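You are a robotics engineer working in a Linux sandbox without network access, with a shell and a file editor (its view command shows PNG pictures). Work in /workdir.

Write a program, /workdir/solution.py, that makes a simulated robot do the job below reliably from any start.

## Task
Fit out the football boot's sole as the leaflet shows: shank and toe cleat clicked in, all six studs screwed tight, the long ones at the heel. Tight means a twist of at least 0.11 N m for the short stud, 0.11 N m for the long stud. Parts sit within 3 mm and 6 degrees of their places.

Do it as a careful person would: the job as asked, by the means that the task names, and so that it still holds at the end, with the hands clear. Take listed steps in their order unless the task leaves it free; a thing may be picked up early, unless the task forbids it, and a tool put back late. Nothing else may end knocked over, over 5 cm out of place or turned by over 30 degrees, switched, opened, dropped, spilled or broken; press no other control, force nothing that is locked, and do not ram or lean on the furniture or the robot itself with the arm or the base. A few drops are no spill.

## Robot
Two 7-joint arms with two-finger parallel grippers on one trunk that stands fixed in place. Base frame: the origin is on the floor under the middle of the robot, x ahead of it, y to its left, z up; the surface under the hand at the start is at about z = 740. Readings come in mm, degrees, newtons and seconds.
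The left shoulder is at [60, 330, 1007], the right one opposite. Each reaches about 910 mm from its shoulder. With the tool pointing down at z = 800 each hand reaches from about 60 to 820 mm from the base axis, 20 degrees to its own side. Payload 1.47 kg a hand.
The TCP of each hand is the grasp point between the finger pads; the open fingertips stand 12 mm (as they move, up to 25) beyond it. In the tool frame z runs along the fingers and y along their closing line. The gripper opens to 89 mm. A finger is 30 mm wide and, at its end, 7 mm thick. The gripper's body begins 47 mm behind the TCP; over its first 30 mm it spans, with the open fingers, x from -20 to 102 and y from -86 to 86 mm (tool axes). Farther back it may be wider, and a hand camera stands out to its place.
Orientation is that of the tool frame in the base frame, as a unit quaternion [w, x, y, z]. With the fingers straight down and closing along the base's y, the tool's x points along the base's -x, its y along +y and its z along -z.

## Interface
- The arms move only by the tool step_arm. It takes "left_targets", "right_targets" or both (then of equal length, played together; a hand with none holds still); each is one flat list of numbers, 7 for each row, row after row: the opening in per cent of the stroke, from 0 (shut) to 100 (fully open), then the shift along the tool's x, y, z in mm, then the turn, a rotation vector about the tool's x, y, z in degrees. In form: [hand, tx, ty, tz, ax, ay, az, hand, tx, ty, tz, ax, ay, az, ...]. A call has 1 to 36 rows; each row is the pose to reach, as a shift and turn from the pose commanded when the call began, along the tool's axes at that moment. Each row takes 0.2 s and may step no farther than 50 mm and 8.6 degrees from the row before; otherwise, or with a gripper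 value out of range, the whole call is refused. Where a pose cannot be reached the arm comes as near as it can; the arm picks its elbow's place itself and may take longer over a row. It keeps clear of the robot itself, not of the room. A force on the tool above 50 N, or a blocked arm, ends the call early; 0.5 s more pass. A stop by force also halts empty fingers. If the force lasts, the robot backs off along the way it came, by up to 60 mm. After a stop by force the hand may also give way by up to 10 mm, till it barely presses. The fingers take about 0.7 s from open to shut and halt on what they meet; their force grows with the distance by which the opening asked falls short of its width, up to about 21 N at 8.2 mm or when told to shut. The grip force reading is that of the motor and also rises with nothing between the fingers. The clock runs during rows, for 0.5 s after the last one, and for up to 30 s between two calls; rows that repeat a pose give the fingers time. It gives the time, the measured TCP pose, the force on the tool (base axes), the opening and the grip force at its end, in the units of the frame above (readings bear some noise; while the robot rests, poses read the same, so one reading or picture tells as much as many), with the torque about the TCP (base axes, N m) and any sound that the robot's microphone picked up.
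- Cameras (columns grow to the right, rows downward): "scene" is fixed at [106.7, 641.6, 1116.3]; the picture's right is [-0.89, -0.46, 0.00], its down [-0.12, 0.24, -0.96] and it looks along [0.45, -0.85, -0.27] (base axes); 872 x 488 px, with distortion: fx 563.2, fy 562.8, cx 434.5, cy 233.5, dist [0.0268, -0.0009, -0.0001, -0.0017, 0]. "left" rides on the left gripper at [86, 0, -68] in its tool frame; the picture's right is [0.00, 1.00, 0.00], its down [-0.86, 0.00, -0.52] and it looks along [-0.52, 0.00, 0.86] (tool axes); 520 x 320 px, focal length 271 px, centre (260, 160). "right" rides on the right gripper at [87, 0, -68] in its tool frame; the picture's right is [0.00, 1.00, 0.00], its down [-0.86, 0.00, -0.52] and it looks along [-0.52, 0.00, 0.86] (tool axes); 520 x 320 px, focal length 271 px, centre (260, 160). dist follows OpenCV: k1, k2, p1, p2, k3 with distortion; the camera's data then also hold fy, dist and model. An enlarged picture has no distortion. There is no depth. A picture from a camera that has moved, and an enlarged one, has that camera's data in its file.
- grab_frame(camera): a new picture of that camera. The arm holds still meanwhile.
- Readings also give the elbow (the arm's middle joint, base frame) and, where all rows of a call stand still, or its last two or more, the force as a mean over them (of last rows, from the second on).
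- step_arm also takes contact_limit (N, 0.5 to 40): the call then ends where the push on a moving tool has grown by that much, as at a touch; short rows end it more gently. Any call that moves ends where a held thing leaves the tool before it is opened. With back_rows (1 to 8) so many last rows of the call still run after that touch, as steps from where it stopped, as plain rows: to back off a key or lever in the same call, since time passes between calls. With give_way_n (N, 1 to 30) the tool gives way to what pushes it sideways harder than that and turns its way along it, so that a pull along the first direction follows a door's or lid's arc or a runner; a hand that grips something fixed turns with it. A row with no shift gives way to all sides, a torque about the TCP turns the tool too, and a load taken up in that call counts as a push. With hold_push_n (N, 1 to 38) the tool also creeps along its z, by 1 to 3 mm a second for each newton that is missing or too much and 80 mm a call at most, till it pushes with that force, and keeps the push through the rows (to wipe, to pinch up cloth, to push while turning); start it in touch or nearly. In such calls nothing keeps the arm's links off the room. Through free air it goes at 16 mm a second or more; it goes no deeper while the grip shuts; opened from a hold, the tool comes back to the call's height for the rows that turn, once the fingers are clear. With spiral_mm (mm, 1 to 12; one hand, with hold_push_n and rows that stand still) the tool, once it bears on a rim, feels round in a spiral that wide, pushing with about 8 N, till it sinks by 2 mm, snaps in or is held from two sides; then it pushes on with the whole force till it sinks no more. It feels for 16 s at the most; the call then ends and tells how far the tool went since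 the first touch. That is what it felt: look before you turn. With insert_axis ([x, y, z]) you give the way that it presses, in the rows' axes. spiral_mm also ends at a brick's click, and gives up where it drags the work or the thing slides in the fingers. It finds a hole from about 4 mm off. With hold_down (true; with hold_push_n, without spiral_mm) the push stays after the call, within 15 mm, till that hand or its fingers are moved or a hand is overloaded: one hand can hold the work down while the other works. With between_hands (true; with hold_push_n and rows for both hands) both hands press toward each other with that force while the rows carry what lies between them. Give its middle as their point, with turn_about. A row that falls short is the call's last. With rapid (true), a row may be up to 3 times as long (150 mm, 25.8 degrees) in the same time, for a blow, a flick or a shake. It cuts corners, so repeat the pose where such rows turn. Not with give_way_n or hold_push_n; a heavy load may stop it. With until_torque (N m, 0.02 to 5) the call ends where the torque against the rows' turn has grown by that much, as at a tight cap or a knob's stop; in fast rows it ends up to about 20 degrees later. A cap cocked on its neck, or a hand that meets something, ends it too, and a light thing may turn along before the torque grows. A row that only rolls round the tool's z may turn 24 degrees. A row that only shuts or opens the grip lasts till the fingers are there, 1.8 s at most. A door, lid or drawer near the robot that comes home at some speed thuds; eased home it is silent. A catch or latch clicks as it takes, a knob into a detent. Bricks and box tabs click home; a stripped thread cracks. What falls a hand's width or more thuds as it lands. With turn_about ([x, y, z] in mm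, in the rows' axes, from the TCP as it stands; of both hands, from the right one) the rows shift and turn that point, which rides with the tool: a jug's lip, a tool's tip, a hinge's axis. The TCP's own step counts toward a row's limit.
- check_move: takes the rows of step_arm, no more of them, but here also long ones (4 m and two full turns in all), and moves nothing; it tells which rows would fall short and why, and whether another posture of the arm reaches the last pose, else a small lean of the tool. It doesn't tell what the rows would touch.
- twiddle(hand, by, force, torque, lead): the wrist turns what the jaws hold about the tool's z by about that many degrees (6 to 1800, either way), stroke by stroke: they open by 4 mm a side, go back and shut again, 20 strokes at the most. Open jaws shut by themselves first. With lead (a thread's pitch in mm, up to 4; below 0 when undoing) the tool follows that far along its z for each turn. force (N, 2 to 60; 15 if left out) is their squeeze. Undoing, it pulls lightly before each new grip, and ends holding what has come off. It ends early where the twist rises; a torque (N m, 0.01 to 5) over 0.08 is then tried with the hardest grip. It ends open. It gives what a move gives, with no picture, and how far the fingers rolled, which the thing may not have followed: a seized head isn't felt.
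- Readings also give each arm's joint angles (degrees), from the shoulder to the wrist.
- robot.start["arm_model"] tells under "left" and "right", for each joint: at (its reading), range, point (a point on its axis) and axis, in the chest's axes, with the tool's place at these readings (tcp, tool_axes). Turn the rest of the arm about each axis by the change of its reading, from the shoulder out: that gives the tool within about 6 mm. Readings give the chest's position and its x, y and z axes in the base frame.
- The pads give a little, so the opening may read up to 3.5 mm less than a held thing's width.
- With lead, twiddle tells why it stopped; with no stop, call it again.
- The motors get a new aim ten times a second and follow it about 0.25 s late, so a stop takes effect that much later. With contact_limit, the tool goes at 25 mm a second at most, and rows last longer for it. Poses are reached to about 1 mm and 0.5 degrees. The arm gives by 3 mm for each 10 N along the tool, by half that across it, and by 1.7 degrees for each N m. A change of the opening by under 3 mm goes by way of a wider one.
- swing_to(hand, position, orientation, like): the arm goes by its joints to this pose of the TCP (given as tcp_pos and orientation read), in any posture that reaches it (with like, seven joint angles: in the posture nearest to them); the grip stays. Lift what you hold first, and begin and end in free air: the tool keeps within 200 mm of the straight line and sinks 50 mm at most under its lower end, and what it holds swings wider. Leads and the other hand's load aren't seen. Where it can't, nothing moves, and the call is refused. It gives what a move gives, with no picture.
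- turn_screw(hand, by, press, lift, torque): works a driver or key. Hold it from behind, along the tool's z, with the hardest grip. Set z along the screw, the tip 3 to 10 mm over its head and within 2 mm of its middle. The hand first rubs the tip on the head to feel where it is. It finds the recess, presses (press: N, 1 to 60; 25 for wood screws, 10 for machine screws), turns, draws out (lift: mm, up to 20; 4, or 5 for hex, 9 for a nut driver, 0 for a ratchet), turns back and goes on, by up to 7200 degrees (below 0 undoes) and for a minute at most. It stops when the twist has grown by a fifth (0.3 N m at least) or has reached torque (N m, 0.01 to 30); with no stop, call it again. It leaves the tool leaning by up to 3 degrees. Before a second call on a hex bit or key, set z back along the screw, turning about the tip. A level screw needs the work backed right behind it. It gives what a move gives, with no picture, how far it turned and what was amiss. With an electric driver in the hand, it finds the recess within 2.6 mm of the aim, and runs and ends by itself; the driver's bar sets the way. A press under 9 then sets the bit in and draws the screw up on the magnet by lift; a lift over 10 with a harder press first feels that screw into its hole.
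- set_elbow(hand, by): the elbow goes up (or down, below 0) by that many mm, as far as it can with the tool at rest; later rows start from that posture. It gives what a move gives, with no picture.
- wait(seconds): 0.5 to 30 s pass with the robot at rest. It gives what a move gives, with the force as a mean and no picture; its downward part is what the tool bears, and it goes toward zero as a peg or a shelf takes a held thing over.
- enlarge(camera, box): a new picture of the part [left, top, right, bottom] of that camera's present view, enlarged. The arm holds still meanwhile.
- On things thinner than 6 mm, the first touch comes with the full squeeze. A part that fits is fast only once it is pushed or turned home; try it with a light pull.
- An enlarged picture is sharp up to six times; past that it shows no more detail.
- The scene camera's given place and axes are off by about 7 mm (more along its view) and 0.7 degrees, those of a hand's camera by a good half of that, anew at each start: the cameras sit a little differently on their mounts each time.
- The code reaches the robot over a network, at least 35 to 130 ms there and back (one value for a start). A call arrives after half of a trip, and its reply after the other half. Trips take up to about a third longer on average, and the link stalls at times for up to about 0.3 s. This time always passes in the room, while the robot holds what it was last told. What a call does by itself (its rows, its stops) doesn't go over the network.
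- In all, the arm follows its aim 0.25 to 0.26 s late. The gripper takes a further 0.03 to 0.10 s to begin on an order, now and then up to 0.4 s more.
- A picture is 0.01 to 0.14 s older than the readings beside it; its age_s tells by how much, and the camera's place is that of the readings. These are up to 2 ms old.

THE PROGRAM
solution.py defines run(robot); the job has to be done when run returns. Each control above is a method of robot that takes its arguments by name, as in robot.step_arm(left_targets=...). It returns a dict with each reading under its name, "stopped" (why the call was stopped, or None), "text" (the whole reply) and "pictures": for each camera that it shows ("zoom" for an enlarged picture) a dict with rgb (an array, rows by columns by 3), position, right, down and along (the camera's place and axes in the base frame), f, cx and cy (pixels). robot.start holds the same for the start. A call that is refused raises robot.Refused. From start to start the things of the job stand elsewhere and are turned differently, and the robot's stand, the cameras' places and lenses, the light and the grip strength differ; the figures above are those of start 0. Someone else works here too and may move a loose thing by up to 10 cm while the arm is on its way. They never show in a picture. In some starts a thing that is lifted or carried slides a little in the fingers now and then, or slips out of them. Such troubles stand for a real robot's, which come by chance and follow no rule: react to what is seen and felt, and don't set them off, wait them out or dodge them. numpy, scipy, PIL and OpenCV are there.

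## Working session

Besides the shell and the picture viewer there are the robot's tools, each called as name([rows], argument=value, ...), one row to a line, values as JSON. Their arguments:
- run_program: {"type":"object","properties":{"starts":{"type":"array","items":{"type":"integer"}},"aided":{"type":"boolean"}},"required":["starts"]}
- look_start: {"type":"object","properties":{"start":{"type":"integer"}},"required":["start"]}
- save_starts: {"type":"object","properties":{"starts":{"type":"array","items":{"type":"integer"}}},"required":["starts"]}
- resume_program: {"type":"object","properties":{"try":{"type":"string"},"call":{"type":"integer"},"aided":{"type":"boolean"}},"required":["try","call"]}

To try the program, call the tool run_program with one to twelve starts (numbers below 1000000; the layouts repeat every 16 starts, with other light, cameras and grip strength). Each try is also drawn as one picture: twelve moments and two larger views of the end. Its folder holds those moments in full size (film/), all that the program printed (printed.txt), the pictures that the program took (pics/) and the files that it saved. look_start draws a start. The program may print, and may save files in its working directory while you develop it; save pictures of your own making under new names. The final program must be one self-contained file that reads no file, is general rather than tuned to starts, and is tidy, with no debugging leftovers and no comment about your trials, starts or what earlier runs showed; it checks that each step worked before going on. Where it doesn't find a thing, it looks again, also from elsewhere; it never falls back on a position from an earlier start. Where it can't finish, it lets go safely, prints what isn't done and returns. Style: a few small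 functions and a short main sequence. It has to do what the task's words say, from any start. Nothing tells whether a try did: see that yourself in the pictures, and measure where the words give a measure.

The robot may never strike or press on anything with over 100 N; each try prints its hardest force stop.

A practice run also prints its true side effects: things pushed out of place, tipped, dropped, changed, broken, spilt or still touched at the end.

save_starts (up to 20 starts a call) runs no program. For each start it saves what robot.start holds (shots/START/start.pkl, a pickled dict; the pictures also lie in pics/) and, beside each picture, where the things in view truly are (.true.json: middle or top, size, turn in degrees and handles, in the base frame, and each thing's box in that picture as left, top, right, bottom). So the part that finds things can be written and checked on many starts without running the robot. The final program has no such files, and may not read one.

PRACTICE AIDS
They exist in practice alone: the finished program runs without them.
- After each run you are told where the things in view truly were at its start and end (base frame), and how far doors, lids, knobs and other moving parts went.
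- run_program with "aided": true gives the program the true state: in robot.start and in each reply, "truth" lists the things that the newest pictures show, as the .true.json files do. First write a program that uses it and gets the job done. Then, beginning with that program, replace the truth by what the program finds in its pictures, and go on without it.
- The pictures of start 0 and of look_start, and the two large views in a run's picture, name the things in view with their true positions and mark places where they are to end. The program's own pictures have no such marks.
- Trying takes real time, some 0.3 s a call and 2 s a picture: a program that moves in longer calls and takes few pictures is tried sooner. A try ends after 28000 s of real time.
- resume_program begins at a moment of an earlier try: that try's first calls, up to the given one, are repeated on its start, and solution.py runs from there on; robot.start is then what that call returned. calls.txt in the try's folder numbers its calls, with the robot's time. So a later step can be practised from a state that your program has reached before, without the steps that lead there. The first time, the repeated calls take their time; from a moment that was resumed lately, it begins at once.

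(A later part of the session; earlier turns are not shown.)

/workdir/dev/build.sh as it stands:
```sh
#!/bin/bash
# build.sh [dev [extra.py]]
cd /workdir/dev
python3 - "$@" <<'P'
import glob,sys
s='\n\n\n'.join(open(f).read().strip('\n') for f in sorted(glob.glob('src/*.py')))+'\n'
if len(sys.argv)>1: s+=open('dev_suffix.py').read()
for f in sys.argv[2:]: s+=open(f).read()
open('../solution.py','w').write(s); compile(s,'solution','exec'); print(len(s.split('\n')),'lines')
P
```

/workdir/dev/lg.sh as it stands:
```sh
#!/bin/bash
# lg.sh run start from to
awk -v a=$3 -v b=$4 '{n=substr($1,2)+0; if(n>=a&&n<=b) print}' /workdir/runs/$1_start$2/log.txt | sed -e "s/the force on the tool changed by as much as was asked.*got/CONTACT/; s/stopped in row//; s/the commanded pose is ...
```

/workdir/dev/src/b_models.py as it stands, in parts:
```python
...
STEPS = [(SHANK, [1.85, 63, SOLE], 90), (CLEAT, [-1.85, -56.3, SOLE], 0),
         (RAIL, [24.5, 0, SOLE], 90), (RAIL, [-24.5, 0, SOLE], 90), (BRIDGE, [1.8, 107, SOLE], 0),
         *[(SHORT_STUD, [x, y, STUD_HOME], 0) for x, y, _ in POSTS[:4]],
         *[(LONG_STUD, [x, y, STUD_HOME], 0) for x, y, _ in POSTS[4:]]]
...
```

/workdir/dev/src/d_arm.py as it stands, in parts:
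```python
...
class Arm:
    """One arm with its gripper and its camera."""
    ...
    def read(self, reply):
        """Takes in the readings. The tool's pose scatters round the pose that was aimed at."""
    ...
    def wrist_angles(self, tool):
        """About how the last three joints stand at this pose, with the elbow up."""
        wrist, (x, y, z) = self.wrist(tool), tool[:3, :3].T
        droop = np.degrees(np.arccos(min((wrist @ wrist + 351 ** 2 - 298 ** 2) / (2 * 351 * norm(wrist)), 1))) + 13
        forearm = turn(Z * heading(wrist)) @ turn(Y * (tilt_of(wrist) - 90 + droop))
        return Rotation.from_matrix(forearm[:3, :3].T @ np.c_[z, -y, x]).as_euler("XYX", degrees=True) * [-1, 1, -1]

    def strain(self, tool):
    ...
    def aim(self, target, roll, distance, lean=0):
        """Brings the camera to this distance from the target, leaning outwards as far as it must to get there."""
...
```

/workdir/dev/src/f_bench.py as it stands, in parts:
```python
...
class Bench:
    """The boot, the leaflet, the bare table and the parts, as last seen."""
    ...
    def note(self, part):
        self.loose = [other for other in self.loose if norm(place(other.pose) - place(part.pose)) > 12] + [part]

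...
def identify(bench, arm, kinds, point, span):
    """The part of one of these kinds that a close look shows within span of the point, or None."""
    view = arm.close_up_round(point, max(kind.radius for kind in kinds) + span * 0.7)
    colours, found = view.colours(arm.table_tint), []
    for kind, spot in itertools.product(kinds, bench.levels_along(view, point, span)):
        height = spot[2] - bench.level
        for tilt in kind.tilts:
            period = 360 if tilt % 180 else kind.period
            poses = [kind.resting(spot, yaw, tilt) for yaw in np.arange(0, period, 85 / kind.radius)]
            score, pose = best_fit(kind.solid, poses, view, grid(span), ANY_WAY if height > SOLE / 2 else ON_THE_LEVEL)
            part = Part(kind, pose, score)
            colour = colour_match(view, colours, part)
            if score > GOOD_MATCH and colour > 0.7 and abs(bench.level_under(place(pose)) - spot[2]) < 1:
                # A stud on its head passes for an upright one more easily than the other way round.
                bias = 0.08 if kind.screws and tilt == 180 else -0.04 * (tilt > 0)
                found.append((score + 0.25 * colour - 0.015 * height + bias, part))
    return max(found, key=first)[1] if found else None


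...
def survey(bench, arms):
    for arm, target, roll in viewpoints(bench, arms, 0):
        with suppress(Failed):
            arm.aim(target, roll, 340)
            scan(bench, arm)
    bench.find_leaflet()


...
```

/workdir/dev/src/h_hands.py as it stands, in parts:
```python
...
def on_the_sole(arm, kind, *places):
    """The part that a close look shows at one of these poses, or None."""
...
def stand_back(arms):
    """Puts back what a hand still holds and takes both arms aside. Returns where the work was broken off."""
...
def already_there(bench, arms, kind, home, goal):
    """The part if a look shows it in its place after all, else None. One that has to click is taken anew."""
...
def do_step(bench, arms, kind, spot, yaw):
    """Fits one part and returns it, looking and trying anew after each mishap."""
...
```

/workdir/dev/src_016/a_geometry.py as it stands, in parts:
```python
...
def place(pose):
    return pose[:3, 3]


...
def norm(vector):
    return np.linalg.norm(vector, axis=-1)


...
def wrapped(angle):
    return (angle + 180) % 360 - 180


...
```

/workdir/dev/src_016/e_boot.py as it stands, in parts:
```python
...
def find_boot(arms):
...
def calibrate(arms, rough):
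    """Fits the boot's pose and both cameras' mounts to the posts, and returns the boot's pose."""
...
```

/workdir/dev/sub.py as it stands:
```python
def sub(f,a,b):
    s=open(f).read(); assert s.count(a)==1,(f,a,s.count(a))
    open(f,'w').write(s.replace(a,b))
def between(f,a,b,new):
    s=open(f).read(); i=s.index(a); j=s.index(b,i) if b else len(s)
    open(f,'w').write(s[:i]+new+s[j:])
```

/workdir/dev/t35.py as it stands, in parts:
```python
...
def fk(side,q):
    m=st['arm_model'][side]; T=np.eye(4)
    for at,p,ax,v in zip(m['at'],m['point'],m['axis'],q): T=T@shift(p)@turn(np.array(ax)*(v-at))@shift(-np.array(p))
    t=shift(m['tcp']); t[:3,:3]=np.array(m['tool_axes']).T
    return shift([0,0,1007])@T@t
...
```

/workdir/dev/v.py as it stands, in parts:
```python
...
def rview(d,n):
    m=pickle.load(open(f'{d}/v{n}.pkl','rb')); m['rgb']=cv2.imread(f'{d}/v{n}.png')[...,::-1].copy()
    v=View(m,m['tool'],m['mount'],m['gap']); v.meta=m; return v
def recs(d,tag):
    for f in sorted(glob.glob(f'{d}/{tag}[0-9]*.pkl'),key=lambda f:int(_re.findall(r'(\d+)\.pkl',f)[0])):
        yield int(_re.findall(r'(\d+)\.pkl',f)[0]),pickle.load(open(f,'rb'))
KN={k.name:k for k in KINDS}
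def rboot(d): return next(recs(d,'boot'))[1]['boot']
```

```bash
cd /workdir/dev && export OMP_NUM_THREADS=1 OPENBLAS_NUM_THREADS=1; python3 - <<'P'
from sub import *
sub('src/f_bench.py','bias = 0.08','bias = 0.07')
f='src/d_arm.py'
sub(f,'''        return Rotation.from_matrix(forearm[:3, :3].T @ np.c_[z, -y, x]).as_euler("XYX", degrees=True) * [-1, 1, -1]
''','''        hand = forearm[:3, :3].T @ np.array([z, -y, x]).T
        return np.degrees([np.arctan2(-hand[1, 0], -hand[2, 0]), np.arccos(hand[0, 0]), np.arctan2(-hand[0, 1], hand[0, 2])])
''')
P
cat > t45.py <<'P'
from t23 import *
exec(open('t35.py').read().split('out=[]')[0].split('\n',1)[1])
err=[]
for f in glob.glob('/workdir/runs/016_start*/joints.txt'):
    for l in open(f):
        side=l.split()[1]; p,q=[np.array([float(x) for x in re.findall(r'-?\d+\.?\d*',s)]) for s in re.findall(r'\[.*?\]',l)[:2]]
        T=fk(side,q); a=A[side]; err.append(wrapped(a.wrist_angles(T)*[a.sign,1,a.sign]-q[4:]))
print(np.percentile(err,[1,10,50,90,99],axis=0))
P
python3 t45.py
cat > t46.py <<'P'
# identify at empty goals: false positives?
from v import *
class A: pass
n_=0; seen=set()
for d in sys.argv[1:]:
    if not glob.glob(d+'/boot*'): continue
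    b=Bench(rboot(d))
    for n,r in recs(d,'sole'):
        v=rview(d,n); k=KN[r['kind']]; P=place(r['pose']); key=(d,*(P/10).round(),*(place(v.tool)/30).round())
        T=[t for t in v.meta['truth'] if k.name in t['name'] and norm((P-t['centre'])[:2])<25]
        if key in seen or any(norm((P-t['centre'])[:2])<1.5 and t['tilt']<10 for t in T): continue
        seen.add(key); a=A(); a.close_up_round=lambda *x:v; a.table_tint=v.meta['tint']
        p=identify(b,a,[k],P,12); print(d[-11:],n,k.name,p and (round(p.score,2),place(p.pose),round(p.tilt)),[(t['centre'],t['tilt']) for t in T],flush=True)
P
(timeout 400 python3 t46.py ../runs/013_start* > o1.txt & timeout 400 python3 t46.py ../runs/016_start* > o2.txt; wait); cat o1.txt o2.txt
```

```text
[[-22.63  -6.51 -19.39]
 [ -3.82  -1.69  -8.51]
 [  1.68  -0.35  -1.29]
 [ 14.76  -0.27   2.92]
 [ 30.45   1.71  13.49]]
016_start11 143 forefoot rail None []
016_start13 506 long stud None []
016_start14 189 heel bridge None []
016_start15 85 shank None []
016_start15 366 short stud None []
016_start15 414 short stud None []
016_start17 82 shank None []
/016_start3 277 short stud None []
/016_start3 396 short stud None []
/016_start5 205 short stud None []
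/016_start8 204 short stud None []
/016_start8 330 short stud (np.float64(0.55), array([415.9 ,   4.76, 887.95]), 179) [([417.0, 4.0, 890.0], 180)]
```

```bash
cd /workdir/dev && export OMP_NUM_THREADS=1 OPENBLAS_NUM_THREADS=1; python3 - <<'P'
from sub import *
f='src/h_hands.py'
between(f,'def already_there','def do_step','''def already_there(bench, arms, kind, home, goal):
    """The part if a look shows it in its place after all. One that is askew there, or has to click, is noted as loose."""
    arm = min(arms, key=lambda arm: norm(place(goal) - arm.shoulder))
    with suppress(Failed):
        arm.aim(place(goal), 0, 170)
        part = on_the_sole(arm, kind, goal, home)
        if part and not kind.clicks:
            return part
        part = part or identify(bench, arm, [kind], place(goal), 12)
        if part:
            bench.note(part)
    return None


''')
between(f,'def run(',None,'''def popped_out(bench, arms):
    """The steps to do again because their parts were heard to pop out during a later one."""
    clicked = [part for part in bench.fitted if part.kind.clicks]
    popped = {min(clicked, key=lambda part: norm(place(part.pose) - spot)) for arm in arms for spot in arm.pops}
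    popped.discard(bench.fitted[-1])
    for arm in arms:
        arm.pops.clear()
    for part in popped:
        bench.fitted.remove(part)
        bench.note(part)
    return [step for step in STEPS if step[0] in [part.kind for part in popped]]


def run(robot):
    arms = left, right = Arm(robot, "left"), Arm(robot, "right")
    left.other, right.other = right, left
    to_do = STEPS
    try:
        bench = Bench(calibrate(arms, find_boot(arms)))
        survey(bench, arms)
        while to_do:
            bench.fitted.append(do_step(bench, arms, *to_do[0]))
            to_do = popped_out(bench, arms) + to_do[1:]
    except Failed as trouble:
        print(f"Stopped, as {trouble}. Not done: {', '.join(kind.name for kind, *_ in to_do)}.")
    stand_back(arms)
''')
P
grep -h "DONE" ../runs/016_start*/log.txt | grep "long stud" | awk '{print $NF}' | tr '\n' ' '; grep -h "heard" ../runs/01[36]_start*/log.txt | grep -o "heard: [a-z, ]*" | sort | uniq -c
(timeout 540 python3 t42.py 3 0 1 2 3 4 5 6 7 > o1.txt 2>&1 & timeout 540 python3 t42.py 3 8 9 10 11 12 13 14 15 > o2.txt 2>&1; wait); cat o1.txt o2.txt
```

```text
2214 2673 1847 2053 2739 2941 1677 1921 1625 1841 1865 2391 2260 2706 2225 2464 1915 2513       1 heard: pop
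     45 heard: snap
      3 heard: thud
NONE 0 short stud [ 660. -149.  750.] rel [ 67. -29.] yaw 283 tilt 0 8s
NONE 0 short stud [ 582. -215.  750.] rel [-11. -94.] yaw 54 tilt 180 10s
NONE 3 toe cleat [555.  39. 749.] rel [62. 60.] yaw 86 tilt 0 6s
NONE 5 short stud [483.  26. 749.] rel [-60.  -3.] yaw 231 tilt 180 14s
243 {'square': 217, 'any': 22, None: 4}
NONE 8 forefoot rail [533.  66. 745.] rel [90. 37.] yaw 142 tilt 0 12s
NONE 8 forefoot rail [375.  61. 745.] rel [-68.  32.] yaw 73 tilt 0 11s
NONE 8 short stud [505.  28. 749.] rel [62. -1.] yaw 184 tilt 39 12s
NONE 9 short stud [ 532. -164.  750.] rel [-11. -93.] yaw 116 tilt 0 14s
NONE 9 short stud [ 533. -166.  750.] rel [-10. -95.] yaw 96 tilt 0 13s
NONE 10 heel bridge [381. 151. 745.] rel [-62. 122.] yaw 94 tilt 0 11s
NONE 10 short stud [505.   5. 750.] rel [ 62. -24.] yaw 207 tilt 0 14s
NONE 11 toe cleat [660.  66. 750.] rel [67. 87.] yaw 131 tilt 0 5s
NONE 12 heel bridge [429. 139. 745.] rel [-64. 110.] yaw 81 tilt 0 11s
NONE 13 shank [762.  56. 749.] rel [269. 126.] yaw 187 tilt 0 6s
NONE 13 forefoot rail [427. -46. 745.] rel [-66.  25.] yaw 99 tilt 0 14s
NONE 14 forefoot rail [ 612. -156.  745.] rel [ 69. -35.] yaw 101 tilt 0 11s
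252 {'square': 214, 'any': 26, None: 12}
```

```bash
cd /workdir && dev/build.sh dev
python3 -m pyflakes solution.py 2>/dev/null | head
```

```text
1318 lines
```

run_program(starts=[3,8,11,13,19,22,23,24,26,27,32,37], aided=true)

```text
start 3: the program ran to its end; ended at 2065 s after 745 calls; force stops 0; side effects: none; picture: runs/017_start3/film.png
truly, at the start (base frame, mm): forefoot rail middle [487.0, 172.0, 744.0], turned -175.0 degrees; forefoot rail middle [566.0, 270.0, 744.0], turned 68.0 degrees; heel bridge middle [380.0, 201.0, 744.0], turned -104.0 degrees; arch shank middle [580.0, 179.0, 746.0], turned 77.0 degrees; toe cleat middle [603.0, 69.0, 747.0], turned 180.0 degrees; short stud middle [407.0, -133.0, 748.0], turned -31.0 degrees; short stud middle [410.0, -269.0, 750.0], turned 161.0 degrees; short stud middle [464.0, -130.0, 748.0], turned -2.0 degrees; short stud middle [566.0, -155.0, 750.0], turned 7.0 degrees; long stud middle [441.0, -225.0, 762.0], turned -22.0 degrees; long stud middle [646.0, -206.0, 752.0], turned -135.0 degrees
truly, at the end (base frame, mm): forefoot rail middle [468.0, -21.0, 877.0], turned 90.0 degrees; forefoot rail middle [518.0, -21.0, 877.0], turned -90.0 degrees; heel bridge middle [495.0, 86.0, 877.0], turned 0.0 degrees; arch shank middle [495.0, 42.0, 879.0], turned -90.0 degrees; toe cleat middle [491.0, -77.0, 880.0], turned -90.0 degrees; short stud middle [469.0, 3.0, 885.0], turned 79.0 degrees; short stud middle [517.0, -45.0, 885.0], turned 134.0 degrees; short stud middle [487.0, 6.0, 882.0], turned 103.0 degrees; short stud middle [469.0, -45.0, 885.0], turned -78.0 degrees; long stud middle [441.0, -225.0, 762.0], turned -22.0 degrees; long stud middle [646.0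, -206.0, 752.0], turned -135.0 degrees; red scrap tray middle [525.0, 690.0, 760.0], turned -90.0 degrees; new roughing drum middle [365.0, 730.0, 758.0], turned -90.0 degrees
Trying again: the right arm fell short.
Trying again: the short stud does not sit in its place.
Trying again: the fingers cannot get at the short stud.
Trying again: the fingers cannot get at the short stud.
Stopped, as no short stud was found. Not done: short stud, long stud, long stud.

start 8: the program ran to its end; ended at 1643 s after 506 calls; force stops 0; side effects: none; picture: runs/017_start8/film.png
truly, at the start (base frame, mm): forefoot rail middle [557.0, 97.0, 744.0], turned 155.0 degrees; forefoot rail middle [343.0, 40.0, 744.0], turned -129.0 degrees; heel bridge middle [431.0, 303.0, 744.0], turned -70.0 degrees; arch shank middle [552.0, 396.0, 746.0], turned 6.0 degrees; toe cleat middle [536.0, 308.0, 747.0], turned 7.0 degrees; short stud middle [361.0, -115.0, 750.0], turned -141.0 degrees; short stud middle [253.0, -187.0, 750.0], turned 50.0 degrees; short stud middle [537.0, 43.0, 750.0], turned -12.0 degrees; short stud middle [582.0, -111.0, 750.0], turned -74.0 degrees; long stud middle [255.0, -118.0, 752.0], turned -48.0 degrees; long stud middle [597.0, -221.0, 752.0], turned -162.0 degrees; leaflet middle [730.0, 21.0, 873.0], turned -90.0 degrees
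truly, at the end (base frame, mm): forefoot rail middle [468.0, 30.0, 877.0], turned 90.0 degrees; forefoot rail middle [419.0, 30.0, 877.0], turned -90.0 degrees; heel bridge middle [445.0, 137.0, 877.0], turned 0.0 degrees; arch shank middle [445.0, 92.0, 879.0], turned -90.0 degrees; toe cleat middle [441.0, -27.0, 880.0], turned 90.0 degrees; short stud middle [467.0, 53.0, 885.0], turned -137.0 degrees; short stud middle [467.0, 5.0, 885.0], turned -16.0 degrees; short stud middle [418.0, 53.0, 885.0], turned 166.0 degrees; short stud middle [418.0, 5.0, 885.0], turned 162.0 degrees; long stud middle [424.0, 136.0, 887.0], turned -135.0 degrees; long stud middle [465.0, 136.0, 887.0], turned -166.0 degrees; red scrap tray middle [475.0, 740.0, 760.0], turned -90.0 degrees

start 11: the program ran to its end; ended at 1653 s after 522 calls; force stops 0; side effects: none; picture: runs/017_start11/film.png
truly, at the start (base frame, mm): forefoot rail middle [472.0, 196.0, 744.0], turned -39.0 degrees; forefoot rail middle [716.0, 9.0, 744.0], turned 178.0 degrees; heel bridge middle [549.0, 265.0, 744.0], turned -85.0 degrees; arch shank middle [661.0, 194.0, 746.0], turned 109.0 degrees; toe cleat middle [696.0, 131.0, 747.0], turned -146.0 degrees; short stud middle [449.0, -60.0, 750.0], turned -39.0 degrees; short stud middle [541.0, -271.0, 760.0], turned -73.0 degrees; short stud middle [657.0, -128.0, 750.0], turned -92.0 degrees; short stud middle [703.0, -123.0, 750.0], turned 53.0 degrees; long stud middle [541.0, -225.0, 762.0], turned -22.0 degrees; long stud middle [706.0, -270.0, 752.0], turned 55.0 degrees
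truly, at the end (base frame, mm): forefoot rail middle [618.0, -21.0, 877.0], turned -90.0 degrees; forefoot rail middle [569.0, -21.0, 877.0], turned 90.0 degrees; heel bridge middle [595.0, 87.0, 877.0], turned 0.0 degrees; arch shank middle [595.0, 42.0, 879.0], turned 90.0 degrees; toe cleat middle [591.0, -77.0, 880.0], turned -90.0 degrees; short stud middle [569.0, -45.0, 885.0], turned 165.0 degrees; short stud middle [617.0, 3.0, 885.0], turned -138.0 degrees; short stud middle [568.0, 3.0, 885.0], turned -136.0 degrees; short stud middle [618.0, -45.0, 885.0], turned -76.0 degrees; long stud middle [615.0, 86.0, 887.0], turned 162.0 degrees; long stud middle [574.0, 86.0, 887.0], turned -14.0 degrees; red scrap tray middle [625.0, 690.0, 760.0], turned -90.0 degrees

start 13: the program ran to its end; ended at 1862 s after 584 calls; force stops 0; side effects: none; picture: runs/017_start13/film.png
truly, at the start (base frame, mm): forefoot rail middle [399.0, -41.0, 744.0], turned -103.0 degrees; forefoot rail middle [333.0, 176.0, 744.0], turned -58.0 degrees; heel bridge middle [419.0, 135.0, 744.0], turned -95.0 degrees; arch shank middle [709.0, 123.0, 746.0], turned 159.0 degrees; toe cleat middle [562.0, 185.0, 747.0], turned -106.0 degrees; short stud middle [354.0, -159.0, 750.0], turned 25.0 degrees; short stud middle [392.0, -286.0, 748.0], turned 175.0 degrees; short stud middle [589.0, -168.0, 750.0], turned 41.0 degrees; short stud middle [547.0, -198.0, 750.0], turned -172.0 degrees; long stud middle [339.0, -306.0, 752.0], turned 101.0 degrees; long stud middle [470.0, -382.0, 749.0], turned -20.0 degrees
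truly, at the end (base frame, mm): forefoot rail middle [469.0, -71.0, 877.0], turned -90.0 degrees; forefoot rail middle [518.0, -71.0, 877.0], turned -90.0 degrees; heel bridge middle [495.0, 37.0, 877.0], turned 0.0 degrees; arch shank middle [495.0, -8.0, 879.0], turned 90.0 degrees; toe cleat middle [491.0, -127.0, 880.0], turned -89.0 degrees; short stud middle [469.0, -47.0, 885.0], turned -132.0 degrees; short stud middle [518.0, -47.0, 885.0], turned 13.0 degrees; short stud middle [469.0, -95.0, 885.0], turned 48.0 degrees; short stud middle [518.0, -95.0, 885.0], turned 164.0 degrees; long stud middle [474.0, 36.0, 887.0], turned 45.0 degrees; long stud middle [515.0, 36.0, 887.0], turned -71.0 degrees
Trying again: the forefoot rail is not where it was expected.

start 19: the program ran to its end; ended at 2007 s after 641 calls; force stops 0; side effects: none; picture: runs/017_start19/film.png
truly, at the start (base frame, mm): forefoot rail middle [487.0, 172.0, 744.0], turned -175.0 degrees; forefoot rail middle [566.0, 270.0, 744.0], turned 68.0 degrees; heel bridge middle [380.0, 201.0, 744.0], turned -104.0 degrees; arch shank middle [580.0, 179.0, 746.0], turned 77.0 degrees; toe cleat middle [603.0, 69.0, 747.0], turned 180.0 degrees; short stud middle [407.0, -133.0, 748.0], turned -31.0 degrees; short stud middle [410.0, -269.0, 750.0], turned 161.0 degrees; short stud middle [464.0, -130.0, 748.0], turned -2.0 degrees; short stud middle [566.0, -155.0, 750.0], turned 7.0 degrees; long stud middle [441.0, -225.0, 762.0], turned -22.0 degrees; long stud middle [646.0, -206.0, 752.0], turned -135.0 degrees
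truly, at the end (base frame, mm): forefoot rail middle [469.0, -21.0, 877.0], turned 90.0 degrees; forefoot rail middle [517.0, -21.0, 877.0], turned -90.0 degrees; heel bridge middle [494.0, 86.0, 877.0], turned 0.0 degrees; arch shank middle [495.0, 42.0, 879.0], turned -90.0 degrees; toe cleat middle [491.0, -77.0, 880.0], turned -90.0 degrees; short stud middle [468.0, 3.0, 885.0], turned 35.0 degrees; short stud middle [518.0, -45.0, 885.0], turned 137.0 degrees; short stud middle [518.0, 3.0, 885.0], turned -164.0 degrees; short stud middle [468.0, -45.0, 885.0], turned -74.0 degrees; long stud middle [516.0, 86.0, 887.0], turned -135.0 degrees; long stud middle [475.0, 86.0, 887.0], turned -163.0 degrees

start 22: the program ran to its end; ended at 1569 s after 484 calls; force stops 0; side effects: none; picture: runs/017_start22/film.png
truly, at the start (base frame, mm): forefoot rail middle [553.0, 146.0, 744.0], turned 153.0 degrees; forefoot rail middle [348.0, 275.0, 744.0], turned 49.0 degrees; heel bridge middle [418.0, 246.0, 744.0], turned -73.0 degrees; arch shank middle [601.0, 418.0, 746.0], turned -59.0 degrees; toe cleat middle [572.0, 326.0, 747.0], turned 154.0 degrees; short stud middle [291.0, 29.0, 750.0], turned -3.0 degrees; short stud middle [391.0, -221.0, 760.0], turned -73.0 degrees; short stud middle [353.0, 13.0, 750.0], turned 127.0 degrees; short stud middle [439.0, -175.0, 760.0], turned -39.0 degrees; long stud middle [281.0, -34.0, 752.0], turned -66.0 degrees; long stud middle [527.0, -227.0, 752.0], turned 62.0 degrees
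truly, at the end (base frame, mm): forefoot rail middle [468.0, 29.0, 877.0], turned 90.0 degrees; forefoot rail middle [419.0, 29.0, 877.0], turned -90.0 degrees; heel bridge middle [444.0, 136.0, 877.0], turned -180.0 degrees; arch shank middle [445.0, 92.0, 879.0], turned -90.0 degrees; toe cleat middle [441.0, -27.0, 880.0], turned 90.0 degrees; short stud middle [418.0, 5.0, 885.0], turned -137.0 degrees; short stud middle [418.0, 53.0, 885.0], turned -167.0 degrees; short stud middle [467.0, 53.0, 885.0], turned 165.0 degrees; short stud middle [468.0, 5.0, 885.0], turned -136.0 degrees; long stud middle [425.0, 136.0, 887.0], turned -137.0 degrees; long stud middle [466.0, 136.0, 887.0], turned 13.0 degrees; red scrap tray middle [475.0, 740.0, 760.0], turned -90.0 degrees; new roughing drum middle [315.0, 780.0, 758.0], turned -90.0 degrees

start 23: the program ran to its end; ended at 1825 s after 542 calls; force stops 0; side effects: none; picture: runs/017_start23/film.png
truly, at the start (base frame, mm): forefoot rail middle [535.0, 280.0, 744.0], turned 109.0 degrees; forefoot rail middle [523.0, 134.0, 744.0], turned 133.0 degrees; heel bridge middle [761.0, 231.0, 744.0], turned -64.0 degrees; arch shank middle [686.0, 327.0, 746.0], turned -122.0 degrees; toe cleat middle [786.0, 122.0, 747.0], turned 103.0 degrees; short stud middle [493.0, -60.0, 750.0], turned -178.0 degrees; short stud middle [529.0, -315.0, 750.0], turned 162.0 degrees; short stud middle [639.0, -179.0, 760.0], turned -56.0 degrees; short stud middle [639.0, -225.0, 760.0], turned -39.0 degrees; long stud middle [480.0, -237.0, 752.0], turned -95.0 degrees; long stud middle [639.0, -271.0, 762.0], turned -5.0 degrees
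truly, at the end (base frame, mm): forefoot rail middle [619.0, -21.0, 877.0], turned 90.0 degrees; forefoot rail middle [668.0, -21.0, 877.0], turned 89.0 degrees; heel bridge middle [645.0, 86.0, 877.0], turned 0.0 degrees; arch shank middle [645.0, 42.0, 879.0], turned 90.0 degrees; toe cleat middle [641.0, -77.0, 880.0], turned 90.0 degrees; short stud middle [668.0, -45.0, 885.0], turned 45.0 degrees; short stud middle [618.0, -45.0, 885.0], turned 87.0 degrees; short stud middle [667.0, 3.0, 885.0], turned -76.0 degrees; short stud middle [618.0, 3.0, 885.0], turned -76.0 degrees; long stud middle [624.0, 86.0, 887.0], turned 105.0 degrees; long stud middle [665.0, 86.0, 887.0], turned -74.0 degrees; red scrap tray middle [675.0, 690.0, 760.0], turned -90.0 degrees
Trying again: the heel bridge did not come up.

start 24: the program ran to its end; ended at 1794 s after 591 calls; force stops 0; side effects: none; picture: runs/017_start24/film.png
truly, at the start (base frame, mm): forefoot rail middle [557.0, 97.0, 744.0], turned 155.0 degrees; forefoot rail middle [343.0, 40.0, 744.0], turned -129.0 degrees; heel bridge middle [431.0, 303.0, 744.0], turned -70.0 degrees; arch shank middle [552.0, 396.0, 746.0], turned 6.0 degrees; toe cleat middle [536.0, 308.0, 747.0], turned 7.0 degrees; short stud middle [361.0, -115.0, 750.0], turned -141.0 degrees; short stud middle [253.0, -187.0, 750.0], turned 50.0 degrees; short stud middle [537.0, 43.0, 750.0], turned -12.0 degrees; short stud middle [582.0, -111.0, 750.0], turned -74.0 degrees; long stud middle [255.0, -118.0, 752.0], turned -48.0 degrees; long stud middle [597.0, -221.0, 752.0], turned -162.0 degrees; leaflet middle [730.0, 21.0, 873.0], turned -90.0 degrees
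truly, at the end (base frame, mm): forefoot rail middle [467.0, 29.0, 877.0], turned 90.0 degrees; forefoot rail middle [418.0, 29.0, 877.0], turned -90.0 degrees; heel bridge middle [445.0, 136.0, 877.0], turned 180.0 degrees; arch shank middle [445.0, 92.0, 879.0], turned -90.0 degrees; toe cleat middle [441.0, -27.0, 880.0], turned 90.0 degrees; short stud middle [467.0, 53.0, 885.0], turned -137.0 degrees; short stud middle [467.0, 5.0, 885.0], turned -71.0 degrees; short stud middle [418.0, 53.0, 885.0], turned 163.0 degrees; short stud middle [418.0, 5.0, 885.0], turned 164.0 degrees; long stud middle [424.0, 136.0, 887.0], turned -134.0 degrees; long stud middle [465.0, 136.0, 887.0], turned -165.0 degrees; red scrap tray middle [475.0, 740.0, 760.0], turned -90.0 degrees; new roughing drum middle [315.0, 780.0, 758.0], turned -90.0 degrees
Trying again: the shank did not come up.
Trying again: the left arm was stopped: stopped in row 13 (left hand): the held thing left the tool; the commanded pose is now the measured one.
Trying again: the left arm was stopped: stopped in row 1 (left hand): the held thing left the tool; the commanded pose is now the measured one.
Trying again: the fingers lost the short stud.

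start 26: the program ran to its end; ended at 1702 s after 536 calls; force stops 0; side effects: none; picture: runs/017_start26/film.png
truly, at the start (base frame, mm): forefoot rail middle [562.0, 124.0, 744.0], turned 9.0 degrees; forefoot rail middle [367.0, 381.0, 744.0], turned -150.0 degrees; heel bridge middle [340.0, 221.0, 744.0], turned -90.0 degrees; arch shank middle [683.0, 339.0, 746.0], turned 171.0 degrees; toe cleat middle [551.0, 307.0, 747.0], turned -103.0 degrees; short stud middle [292.0, 32.0, 750.0], turned -95.0 degrees; short stud middle [418.0, -266.0, 750.0], turned 109.0 degrees; short stud middle [557.0, -110.0, 750.0], turned 140.0 degrees; short stud middle [554.0, -44.0, 750.0], turned 96.0 degrees; long stud middle [256.0, -154.0, 752.0], turned 99.0 degrees; long stud middle [628.0, -108.0, 752.0], turned 9.0 degrees
truly, at the end (base frame, mm): forefoot rail middle [468.0, 29.0, 877.0], turned -90.0 degrees; forefoot rail middle [419.0, 29.0, 877.0], turned -90.0 degrees; heel bridge middle [445.0, 136.0, 877.0], turned 0.0 degrees; arch shank middle [445.0, 92.0, 879.0], turned 90.0 degrees; toe cleat middle [441.0, -27.0, 880.0], turned -90.0 degrees; short stud middle [418.0, 53.0, 885.0], turned 166.0 degrees; short stud middle [467.0, 53.0, 885.0], turned -16.0 degrees; short stud middle [418.0, 5.0, 885.0], turned 45.0 degrees; short stud middle [467.0, 5.0, 885.0], turned -16.0 degrees; long stud middle [465.0, 136.0, 887.0], turned 46.0 degrees; long stud middle [424.0, 136.0, 887.0], turned -106.0 degrees; red scrap tray middle [475.0, 740.0, 760.0], turned -90.0 degrees
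Trying again: the left arm was stopped: stopped in row 17 (left hand): the held thing left the tool; the commanded pose is now the measured one.

start 27: the program ran to its end; ended at 1818 s after 584 calls; force stops 0; side effects: none; picture: runs/017_start27/film.png
truly, at the start (base frame, mm): forefoot rail middle [472.0, 196.0, 744.0], turned -39.0 degrees; forefoot rail middle [716.0, 9.0, 744.0], turned 178.0 degrees; heel bridge middle [549.0, 265.0, 744.0], turned -85.0 degrees; arch shank middle [661.0, 194.0, 746.0], turned 109.0 degrees; toe cleat middle [696.0, 131.0, 747.0], turned -146.0 degrees; short stud middle [449.0, -60.0, 750.0], turned -39.0 degrees; short stud middle [541.0, -271.0, 760.0], turned -73.0 degrees; short stud middle [657.0, -128.0, 750.0], turned -92.0 degrees; short stud middle [703.0, -123.0, 750.0], turned 53.0 degrees; long stud middle [541.0, -225.0, 762.0], turned -22.0 degrees; long stud middle [706.0, -270.0, 752.0], turned 55.0 degrees
truly, at the end (base frame, mm): forefoot rail middle [618.0, -21.0, 877.0], turned -90.0 degrees; forefoot rail middle [569.0, -21.0, 877.0], turned 90.0 degrees; heel bridge middle [595.0, 86.0, 877.0], turned 0.0 degrees; arch shank middle [595.0, 42.0, 879.0], turned 90.0 degrees; toe cleat middle [591.0, -77.0, 880.0], turned -90.0 degrees; short stud middle [569.0, -45.0, 885.0], turned 164.0 degrees; short stud middle [568.0, 3.0, 885.0], turned -136.0 degrees; short stud middle [617.0, 3.0, 885.0], turned -54.0 degrees; short stud middle [618.0, -45.0, 885.0], turned -78.0 degrees; long stud middle [615.0, 86.0, 887.0], turned 162.0 degrees; long stud middle [574.0, 86.0, 887.0], turned -16.0 degrees; new roughing drum middle [465.0, 730.0, 758.0], turned -90.0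 degrees; red scrap tray middle [625.0, 690.0, 760.0], turned -90.0 degrees
Trying again: the short stud did not come up.
Trying again: the fingers lost the short stud.

start 32: the program ran to its end; ended at 1686 s after 547 calls; force stops 0; side effects: none; picture: runs/017_start32/film.png
truly, at the start (base frame, mm): forefoot rail middle [761.0, 55.0, 744.0], turned 154.0 degrees; forefoot rail middle [522.0, 222.0, 744.0], turned 22.0 degrees; heel bridge middle [501.0, 135.0, 744.0], turned -116.0 degrees; arch shank middle [698.0, 108.0, 746.0], turned 98.0 degrees; toe cleat middle [585.0, 101.0, 747.0], turned 21.0 degrees; short stud middle [405.0, -94.0, 750.0], turned 161.0 degrees; short stud middle [427.0, -332.0, 750.0], turned -177.0 degrees; short stud middle [655.0, -237.0, 750.0], turned 120.0 degrees; short stud middle [589.0, -325.0, 760.0], turned -39.0 degrees; long stud middle [505.0, -322.0, 752.0], turned 131.0 degrees; long stud middle [585.0, -418.0, 752.0], turned -113.0 degrees
truly, at the end (base frame, mm): forefoot rail middle [568.0, -121.0, 877.0], turned 90.0 degrees; forefoot rail middle [618.0, -121.0, 877.0], turned 90.0 degrees; heel bridge middle [595.0, -14.0, 877.0], turned 180.0 degrees; arch shank middle [595.0, -58.0, 879.0], turned 90.0 degrees; toe cleat middle [591.0, -177.0, 880.0], turned -90.0 degrees; short stud middle [569.0, -145.0, 885.0], turned 45.0 degrees; short stud middle [617.0, -145.0, 885.0], turned 105.0 degrees; short stud middle [569.0, -97.0, 885.0], turned 103.0 degrees; short stud middle [617.0, -97.0, 885.0], turned -141.0 degrees; long stud middle [575.0, -14.0, 887.0], turned 44.0 degrees; long stud middle [616.0, -14.0, 887.0], turned 75.0 degrees; new roughing drum middle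 [465.0, 630.0, 758.0], turned -90.0 degrees; red scrap tray middle [625.0, 590.0, 760.0], turned -90.0 degrees; brass brush middle [595.0, 830.0, 844.0], turned -90.0 degrees; spindle guard middle [608.0, 830.0, 847.0], turned -90.0 degrees; worn roughing drum middle [595.0, 830.0, 800.0], turned -90.0 degrees
Trying again: the forefoot rail did not come up.
Trying again: the fingers lost the short stud.

start 37: the program ran to its end; ended at 1660 s after 516 calls; force stops 0; side effects: none; picture: runs/017_start37/film.png
truly, at the start (base frame, mm): forefoot rail middle [342.0, 10.0, 744.0], turned 76.0 degrees; forefoot rail middle [625.0, 193.0, 744.0], turned 74.0 degrees; heel bridge middle [575.0, 320.0, 744.0], turned -55.0 degrees; arch shank middle [678.0, 301.0, 746.0], turned 118.0 degrees; toe cleat middle [730.0, 254.0, 747.0], turned -141.0 degrees; short stud middle [455.0, 4.0, 750.0], turned 133.0 degrees; short stud middle [415.0, -190.0, 750.0], turned 54.0 degrees; short stud middle [539.0, -129.0, 760.0], turned -56.0 degrees; short stud middle [539.0, -175.0, 760.0], turned -39.0 degrees; long stud middle [377.0, -139.0, 752.0], turned -168.0 degrees; long stud middle [458.0, -251.0, 750.0], turned -81.0 degrees
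truly, at the end (base frame, mm): forefoot rail middle [567.0, 29.0, 877.0], turned 90.0 degrees; forefoot rail middle [518.0, 29.0, 877.0], turned -90.0 degrees; heel bridge middle [545.0, 136.0, 877.0], turned 0.0 degrees; arch shank middle [545.0, 92.0, 879.0], turned 90.0 degrees; toe cleat middle [541.0, -27.0, 880.0], turned -90.0 degrees; short stud middle [568.0, 53.0, 885.0], turned -139.0 degrees; short stud middle [519.0, 5.0, 885.0], turned -16.0 degrees; short stud middle [519.0, 53.0, 885.0], turned -76.0 degrees; short stud middle [567.0, 5.0, 885.0], turned -136.0 degrees; long stud middle [525.0, 136.0, 887.0], turned 106.0 degrees; long stud middle [566.0, 136.0, 887.0], turned 15.0 degrees
Trying again: the heel bridge did not come up.
```

```bash
cd /workdir; python3 dev/sm.py 017 | cut -c1-210
```

```text
== 3: done 8/11, [743 2058s] do
    138 spiral [-1.6 -0.1 -0.7] 263s]     left step_arm {'hold_push_n': 10, 'spiral_mm': 4} [516.9, -2
    245 spiral [ 1.1 -2.9 -0.9]  it sank and bears again, or is held from two sides; the commanded pos
    292 spiral [-2.6  0.7 -1.9]  it sank and bears again, or is held from two sides; the commanded pos
    357  19.9 ['right hand out of reach, approached as far as the arm can: row 2 (row 2: the arm would meet the other arm; short by 41.0 mm and 0.0 degrees)']
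    359  19.9 ['right hand out of reach, approached as far as the arm can: row 1 (row 1: the arm would meet the other arm; short by 42.0 mm and 0.0 degrees)']
    360 put_down FAILED: the right arm fell short
    379 on sole short stud False score 0.30 off [ 5.4 -3.6  0. ] yaw 38.9 | true [468.0, -45.0, 885.0] y-78 t0
    433 spiral [-0.9 -0.3 -2. ] 1161s]     right step_arm {'hold_push_n': 10, 'spiral_mm': 4} [456.8, 
    541 spiral [-0.5  1.3 -0.9] 1528s]     left step_arm {'hold_push_n': 10, 'spiral_mm': 4} [521.3, 1
    546 on sole short stud False score 0.17 off [4.5 6.  0. ] yaw -3.0 | true [487.0, 6.0, 882.0] y103 t102
    550 on sole short stud False score 0.32 off [ 6.3 -2.9  0. ] yaw 44.4 | true [487.0, 6.0, 882.0] y103 t102
    554 plan FAILED: the fingers cannot get at the short stud
    558 on sole short stud False score 0.33 off [ 6.3 -2.7  0. ] yaw 43.0 | true [487.0, 6.0, 882.0] y103 t102
    608 plan FAILED: the fingers cannot get at the short stud
    ... 15
== 8: done 11/11, [504 1638s] DO
    306 spiral [-0.2  0.2 -1.3] 785s]     left step_arm {'hold_push_n': 10, 'spiral_mm': 4} [421.7, 51
== 11: done 12/11, [520 1648s] DO
    208 heard: pop']
    220 heard: pop']
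    303 spiral [ 1.   0.9 -2.6] 673s]     right step_arm {'hold_push_n': 10, 'spiral_mm': 4} [615.3, -
== 13: done 11/11, [582 1857s] DO
    184 on sole forefoot rail False score 0.18 off [-2.8  0.6  0. ] yaw -1.2 | true [518.0, -71.0, 877.0] y-90 t0
    481 spiral [-0.6  0.  -1.4] 1424s]     right step_arm {'hold_push_n': 10, 'spiral_mm': 4} [476.9, 
    555 spiral [ 0.3 -0.3 -2.4] 1694s]     left step_arm {'hold_push_n': 10, 'spiral_mm': 4} [520.6, 4
== 19: done 12/11, [639 2002s] DO
    216 spiral [-2.4  1.3 -1.3]  it sank and bears again, or is held from two sides; the commanded pos
    217 heard: pop']
    259  short stud score 0.36 slide [-0.1 0. 0.5] pitch 2.5 gap 17.1 used False expected [469.1 -48.1 911.3] y30 t0 | true [469, -48, 912.0] y30 t3
    410 spiral [-1.8  2.3 -1.3] 1079s]     left step_arm {'hold_push_n': 10, 'spiral_mm': 4} [460.0, 1
    520 spiral [-0.3  0.5 -1.5] 1443s]     right step_arm {'hold_push_n': 10, 'spiral_mm': 4} [509.1, 
== 22: done 11/11, [482 1564s] DO
    187 spiral [-2.1  0.8 -0.4] 338s]     left step_arm {'hold_push_n': 10, 'spiral_mm': 4} [442.9, 13
== 23: done 11/11, [540 1820s] DO
    144 spiral [-0.8  0.7 -0.2] 332s]     right step_arm {'hold_push_n': 10, 'spiral_mm': 4} [667.5, -
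    186 pick_up FAILED: the heel bridge did not come up
    191 on sole heel bridge False score 0.20 off [ 2.3 -1.2  0. ] yaw 0.2 | true [787.0, 150.0, 744.0] y-64 t0
    290 spiral [-0.4  0.  -1.3] 712s]     right step_arm {'hold_push_n': 10, 'spiral_mm': 4} [666.3, -
== 24: done 11/11, [589 1788s] DO
    77 pick_up FAILED: the shank did not come up
    82 on sole shank False score 0.42 off [ 3.5 -2.9  0. ] yaw -0.1 | true [614.0, 466.0, 746.0] y4 t0
    100 stopped in row 13 (left hand): the held thing left the tool; the commanded pose is now the measured one']
    100 put_in FAILED: the left arm was stopped: stopped in row 13 (left hand): the held thing left the tool; the commanded pose is now th
    104 on sole shank False score 0.43 off [ 3.2 -2.8  0. ] yaw -0.3 | true [535.0, 187.0, 746.0] y-13 t0
    132 spiral [-1.2  3.  -2.5]  it sank and bears again, or is held from two sides; the commanded pos
    221 stopped in row 1 (left hand): the held thing left the tool; the commanded pose is now the measured one']
    221 put_in FAILED: the left arm was stopped: stopped in row 1 (left hand): the held thing left the tool; the commanded pose is now the
    226 on sole heel bridge False score 0.20 off [ 2.  -0.7  0. ] yaw -1.0 | true [434.0, 304.0, 744.0] y-69 t0
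    352 tighten FAILED: the fingers lost the short stud
    393 spiral [-0.6  0.1 -1.4] 946s]     left step_arm {'hold_push_n': 10, 'spiral_mm': 4} [422.8, 50
    558  long stud score 0.50 slide [1.7 0. 1.6] pitch 2.5 gap 16.8 used True expected [464.8 135.8 911.2] y120 t0 | true [465, 136, 910.0] y-60 t0
== 26: done 11/11, [534 1698s] DO
    154 stopped in row 17 (left hand): the held thing left the tool; the commanded pose is now the measured one']
    154 put_in FAILED: the left arm was stopped: stopped in row 17 (left hand): the held thing left the tool; the commanded pose is now th
    158 on sole forefoot rail False score 0.20 off [ 1.4 -1.   0. ] yaw 0.5 | true [468.0, 29.0, 877.0] y-90 t0
== 27: done 12/11, [582 1814s] DO
    318 pick_up FAILED: the short stud did not come up
    323 on sole short stud False score 0.31 off [ 6.8 -3.4  0. ] yaw 39.1 | true [569.0, -45.0, 885.0] y164 t0
    351 spiral [ 1.   0.4 -2.7]  it sank and bears again, or is held from two sides; the commanded pos
    424 spiral [-0.3 -3.9 -1.1]  it sank and bears again, or is held from two sides; the commanded pos
    438 heard: pop', 'fingers rolled: 530.0', 's
    439 tighten FAILED: the fingers lost the short stud
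    555 spiral [ 0.7  0.  -3.1]  it sank and bears again, or is held from two sides; the commanded pos
== 32: done 12/11, [545 1682s] DO
    162 pick_up FAILED: the forefoot rail did not come up
    167 on sole forefoot rail False score 0.19 off [1.5 0.1 0. ] yaw -2.3 | true [618.0, -121.0, 877.0] y90 t0
    341 spiral [-0.5  0.2 -1.5] 864s]     right step_arm {'hold_push_n': 10, 'spiral_mm': 4} [572.2, -
    399 heard: pop', 'fingers rolled: 350.0', 's
    400 tighten FAILED: the fingers lost the short stud
== 37: done 11/11, [514 1656s] DO
    185 pick_up FAILED: the heel bridge did not come up
    190 on sole heel bridge False score 0.22 off [ 1.5 -0.2  0. ] yaw -0.6 | true [522.0, 276.0, 744.0] y-55 t0
    478  long stud score 0.39 slide [-5.9 0. 4.8] pitch -7.9 gap 17.1 used True expected [567. 134.8 913.4] y90 t0 | true [568, 135, 917.0] y118 t6
    484 spiral [ 6.  -1.  -2.3] 1485s]     right step_arm {'hold_push_n': 10, 'spiral_mm': 4} [558.9, 
```

```bash
cd /workdir && for a in "11 196 236" "19 200 245" "27 410 470" "32 380 425"; do echo "=== $a"; set -- $a; dev/lg.sh 017 $1 $2 $3 260 | grep -v "identify"; done
```

```text
=== 11 196 236
[198 372s] picked gap 21.6 of 20.8
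[202 377s] in hand heel bridge score 0.64 slide [-0.5 0. 0.8] pitch -1.8 gap 20.9 used False expected [593.8 85.8 900.8] y180 t0 | true [594, 86, 900] y0 t1
[207 385s] left {'contact_limit': 6} [594.7, 86.5, 902.6] F [0.1, 0.2, 0.9] gap 20.9 [" 15 (left hand): CONTACT"]
[207 385s] lowered, off [-0.1 0.3 1.8]
[208 386s] left {} [594.7, 86.5, 902.6] F [-0.2, 0.2, 0.5] gap 26.2 ['heard: pop']
[210 388s] on sole heel bridge True score 0.84 off [-0.1 -0. 0. ] yaw -0.1 | true [595, 87, 877] y0 t0
[210 388s] DONE heel bridge real 736
[210 388s] plan shank at [594.9 42.2 881.9] y90 t0 left cost 1.4 tilt 0->0 roll [ -0. 63. -62.]->[ -0. 63. -62.] side -0 depth 3.0 w 15.5/30 to [594.9 42.2 881.9] y90 t0 0s
[212 391s] plan shank at [594.8 41.9 882.4] y90 t0 left cost 1.0 tilt 0->0 roll [ 0. 63. -62.]->[ -0. 63. -62.] side -0 depth 3.0 w 15.5/30 to [594.9 42.2 881.9] y90 t0 0s
[219 403s] left {} [594.9, 42.5, 904.3] F [0.1, 1.6, 1.2] gap 16.0 ['heard: snap']
[220 405s] left {'contact_limit': 15} [594.4, 42.1, 916.1] F [0.5, -0.7, -0.8] gap 16.0 ['heard: pop']
[221 407s] picked gap 16.0 of 15.5
[224 408s] in hand shank score 0.67 slide [-1.5 0. 1.2] pitch -1.1 gap 16.0 used False expected [595.8 42.4 904.2] y90 t0 | true [595, 43, 901] y90 t1
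[229 416s] left {'contact_limit': 6} [595.1, 42.4, 904.3] F [-0.5, -0.2, 0.4] gap 16.0 ['heard: snap', " 15 (left hand): CONTACT"]
[229 416s] lowered, off [ 0.2 -0.2 0.5]
[232 420s] on sole shank True score 0.80 off [-0.1 0.1 0. ] yaw 0.2 | true [595, 42, 879] y90 t0
[232 420s] DONE shank real 770
[232 420s] plan short stud at [448.8 -59.8 749.9] y20 t0 right cost 1.2 tilt 0->0 roll [ 0. 32. 45.]->[ 0. 61. 1.] side -0 depth 3.0 w 16.8/31 to [568.5 -44.8 889.5] y-30 t0 2s
=== 19 200 245
[206 408s] picked gap 21.2 of 20.8
[210 414s] in hand heel bridge score 0.71 slide [-0.7 0. 0.5] pitch -1.0 gap 21.2 used False expected [491. 85.8 899.5] y180 t0 | true [491, 86, 899] y-1 t0
[215 422s] left {'contact_limit': 6} [496.7, 85.9, 902.4] F [-1.2, -0.1, -0.4] gap 21.2 [" 15 (left hand): CONTACT"]
[215 422s] lowered, off [ 1.1 -0.1 3.5]
[216 433s] left {spiral} [494.2, 87.5, 901.1] F [-0.3, 0.5, 0.8] gap 20.9 [' [-2.4, 1.3, -1.3]', ' 3 (left hand): SANK; ']
[217 434s] left {} [494.6, 87.5, 900.9] F [0.6, 0.5, -0.1] gap 26.2 ['heard: pop']
[219 436s] on sole heel bridge True score 0.83 off [-0.5 -0.4 0. ] yaw 0.4 | true [494, 86, 877] y0 t0
[219 436s] DONE heel bridge real 734
[219 436s] plan shank at [494.9 42. 881.8] y90 t0 left cost 1.4 tilt 0->0 roll [ -0. 55. -56.]->[ -0. 55. -57.] side -0 depth 3.0 w 15.5/30 to [494.9 42. 881.8] y90 t0 0s
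[221 440s] plan shank at [495. 41.8 882.2] y90 t1 left cost 1.1 tilt 1->0 roll [ 0. 54. -56.]->[ -0. 55. -57.] side -0 depth 3.0 w 15.5/30 to [494.9 42. 881.8] y90 t0 0s
[230 456s] picked gap 16.3 of 15.5
[233 458s] in hand shank score 0.69 slide [-0.4 -0. 0.6] pitch -0.5 gap 16.3 used False expected [493.2 40.8 904.8] y90 t0 | true [494, 41, 902] y-90 t1
[238 467s] left {'contact_limit': 6} [494.7, 42, 904.7] F [0.4, -0.3, 0.5] gap 16.3 ['heard: snap', " 18 (left hand): CONTACT"]
[238 467s] lowered, off [-0.2 0.5 0.3]
[241 470s] on sole shank True score 0.80 off [-0. 0.2 0. ] yaw 0.1 | true [495, 42, 879] y-90 t0
[241 470s] DONE shank real 771
[241 470s] plan short stud at [ 565.8 -156.3 749.8] y7 t0 right cost 1.2 tilt 0->0 roll [ -0. 38. -12.]->[-0. 55. -5.] side -0 depth 3.0 w 16.8/31 to [468.5 -45. 889.4] y30 t0 1s
=== 27 410 470
[413 1140s] picked gap 19.6 of 19.4
[418 1150s] in hand short stud score 0.52 slide [-0.1 0. -0.1] pitch -2.0 gap 19.6 used False expected [616.6 4.6 910.5] y180 t0 | true [617, 5, 911] y61 t2
[423 1159s] right {'contact_limit': 6} [617.5, -5.1, 911.1] F [0.1, 0, 0.2] gap 19.6 [" 19 (right hand): CONTACT"]
[423 1159s] lowered, off [ 0.1 -1. 0.1]
[424 1166s] right {spiral} [617.2, -9, 910.1] F [1.3, -1.6, 0.3] gap 17.2 [' [-0.3, -3.9, -1.1]', ' 3 (right hand): SANK; ']
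[427 1169s] on sole short stud True score 0.57 off [0.3 0. 0. ] yaw 30.3 | true [617, 3, 889] y30 t0
[433 1215s] right twiddle {'by': 540} [617.7, 3.6, 909.2] F [-1, -0.1, 0] gap 25.9 ['fingers rolled: 540.0', 'strokes: 5']
[438 1254s] right twiddle {'by': 540} [617.6, 3.6, 910] F [0.3, 0.1, -0.4] gap 16.9 ['heard: pop', 'fingers rolled: 530.0', 'strokes: 5', 'stopped: it has come off its thread and is still held']
[439 1256s] tighten FAILED: the fingers lost the short stud
[444 1265s] on sole short stud True score 0.63 off [ 0.8 -0.7 0. ] yaw 40.0 | true [617, 3, 887] y40 t0
[450 1300s] left twiddle {'by': 540} [617.2, 2.9, 909.7] F [-0.1, 0.4, 0.1] gap 25.8 ['fingers rolled: 540.0', 'strokes: 4']
[455 1335s] left twiddle {'by': 540} [617.2, 3.7, 910.5] F [0.2, 0.3, 0.3] gap 25.8 ['fingers rolled: 260.0', 'strokes: 4', 'stopped: TORQUE']
[460 1351s] left twiddle {'by': 540} [618.4, 1.9, 910.6] F [-0.8, 0.4, 0.5] gap 25.8 ['fingers rolled: 2.0', 'strokes: 2', 'stopped: TORQUE']
[462 1353s] on sole short stud True score 0.62 off [-0. 0.4 0. ] yaw 5.8 | true [617, 3, 885] y-54 t0
[462 1353s] DONE short stud real 1734
[462 1353s] plan shank at [594.9 42.2 881.7] y89 t0 left cost 1.4 tilt 0->0 roll [ -0. 63. -62.]->[ -0. 63. -62.] side -0 depth 3.0 w 15.5/30 to [594.9 42.2 881.7] y90 t0 0s
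[464 1355s] plan shank at [594.8 41.8 885.2] y89 t3 left cost 1.5 tilt 3->0 roll [ 3. 66. -65.]->[ -0. 63. -62.] side 0 depth 3.0 w 15.5/30 to [594.9 42.2 881.7] y90 t0 0s
=== 32 380 425
[380 1046s] picked gap 16.7 of 16.8
[384 1052s] in hand short stud score 0.51 slide [ 1.6 0. -1.6] pitch -0.3 gap 16.7 used False expected [615.6 -96. 912.2] y30 t0 | true [616, -95, 913] y-31 t0
[389 1059s] right {'contact_limit': 6} [617.2, -97.1, 910.9] F [0, -0.1, -0.2] gap 16.7 [" 12 (right hand): CONTACT"]
[389 1059s] lowered, off [-0.5 -0.1 -0.4]
[390 1066s] right {spiral} [616.7, -97.5, 910.1] F [0.4, 0.1, 0.1] gap 16.7 [' [-0.3, -0.3, -0.8]', ' 3 (right hand): SANK; ']
[393 1070s] on sole short stud True score 0.66 off [ 0.1 -0. 0. ] yaw 29.7 | true [618, -97, 889] y-30 t0
[399 1100s] right twiddle {'by': 540} [617.8, -97.1, 909.2] F [-0.5, 1.2, -0.2] gap 17.2 ['heard: pop', 'fingers rolled: 350.0', 'strokes: 4', 'stopped: it has come off its thread and is still held']
[400 1102s] tighten FAILED: the fingers lost the short stud
[405 1110s] on sole short stud True score 0.66 off [0.5 0.2 0. ] yaw 40.2 | true [618, -97, 889] y-20 t0
[411 1145s] right twiddle {'by': 540} [617.5, -96.7, 909.8] F [-0.4, -0.4, 0.1] gap 25.9 ['fingers rolled: 540.0', 'strokes: 4']
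[416 1184s] right twiddle {'by': 540} [617.6, -97.2, 908.9] F [-0.4, 0.9, -0.7] gap 25.9 ['fingers rolled: 540.0', 'strokes: 4']
[421 1232s] right twiddle {'by': 540} [617.8, -97, 910.7] F [0.1, 0.8, -0.4] gap 25.9 ['fingers rolled: 465.0', 'strokes: 5', 'stopped: TORQUE']
```

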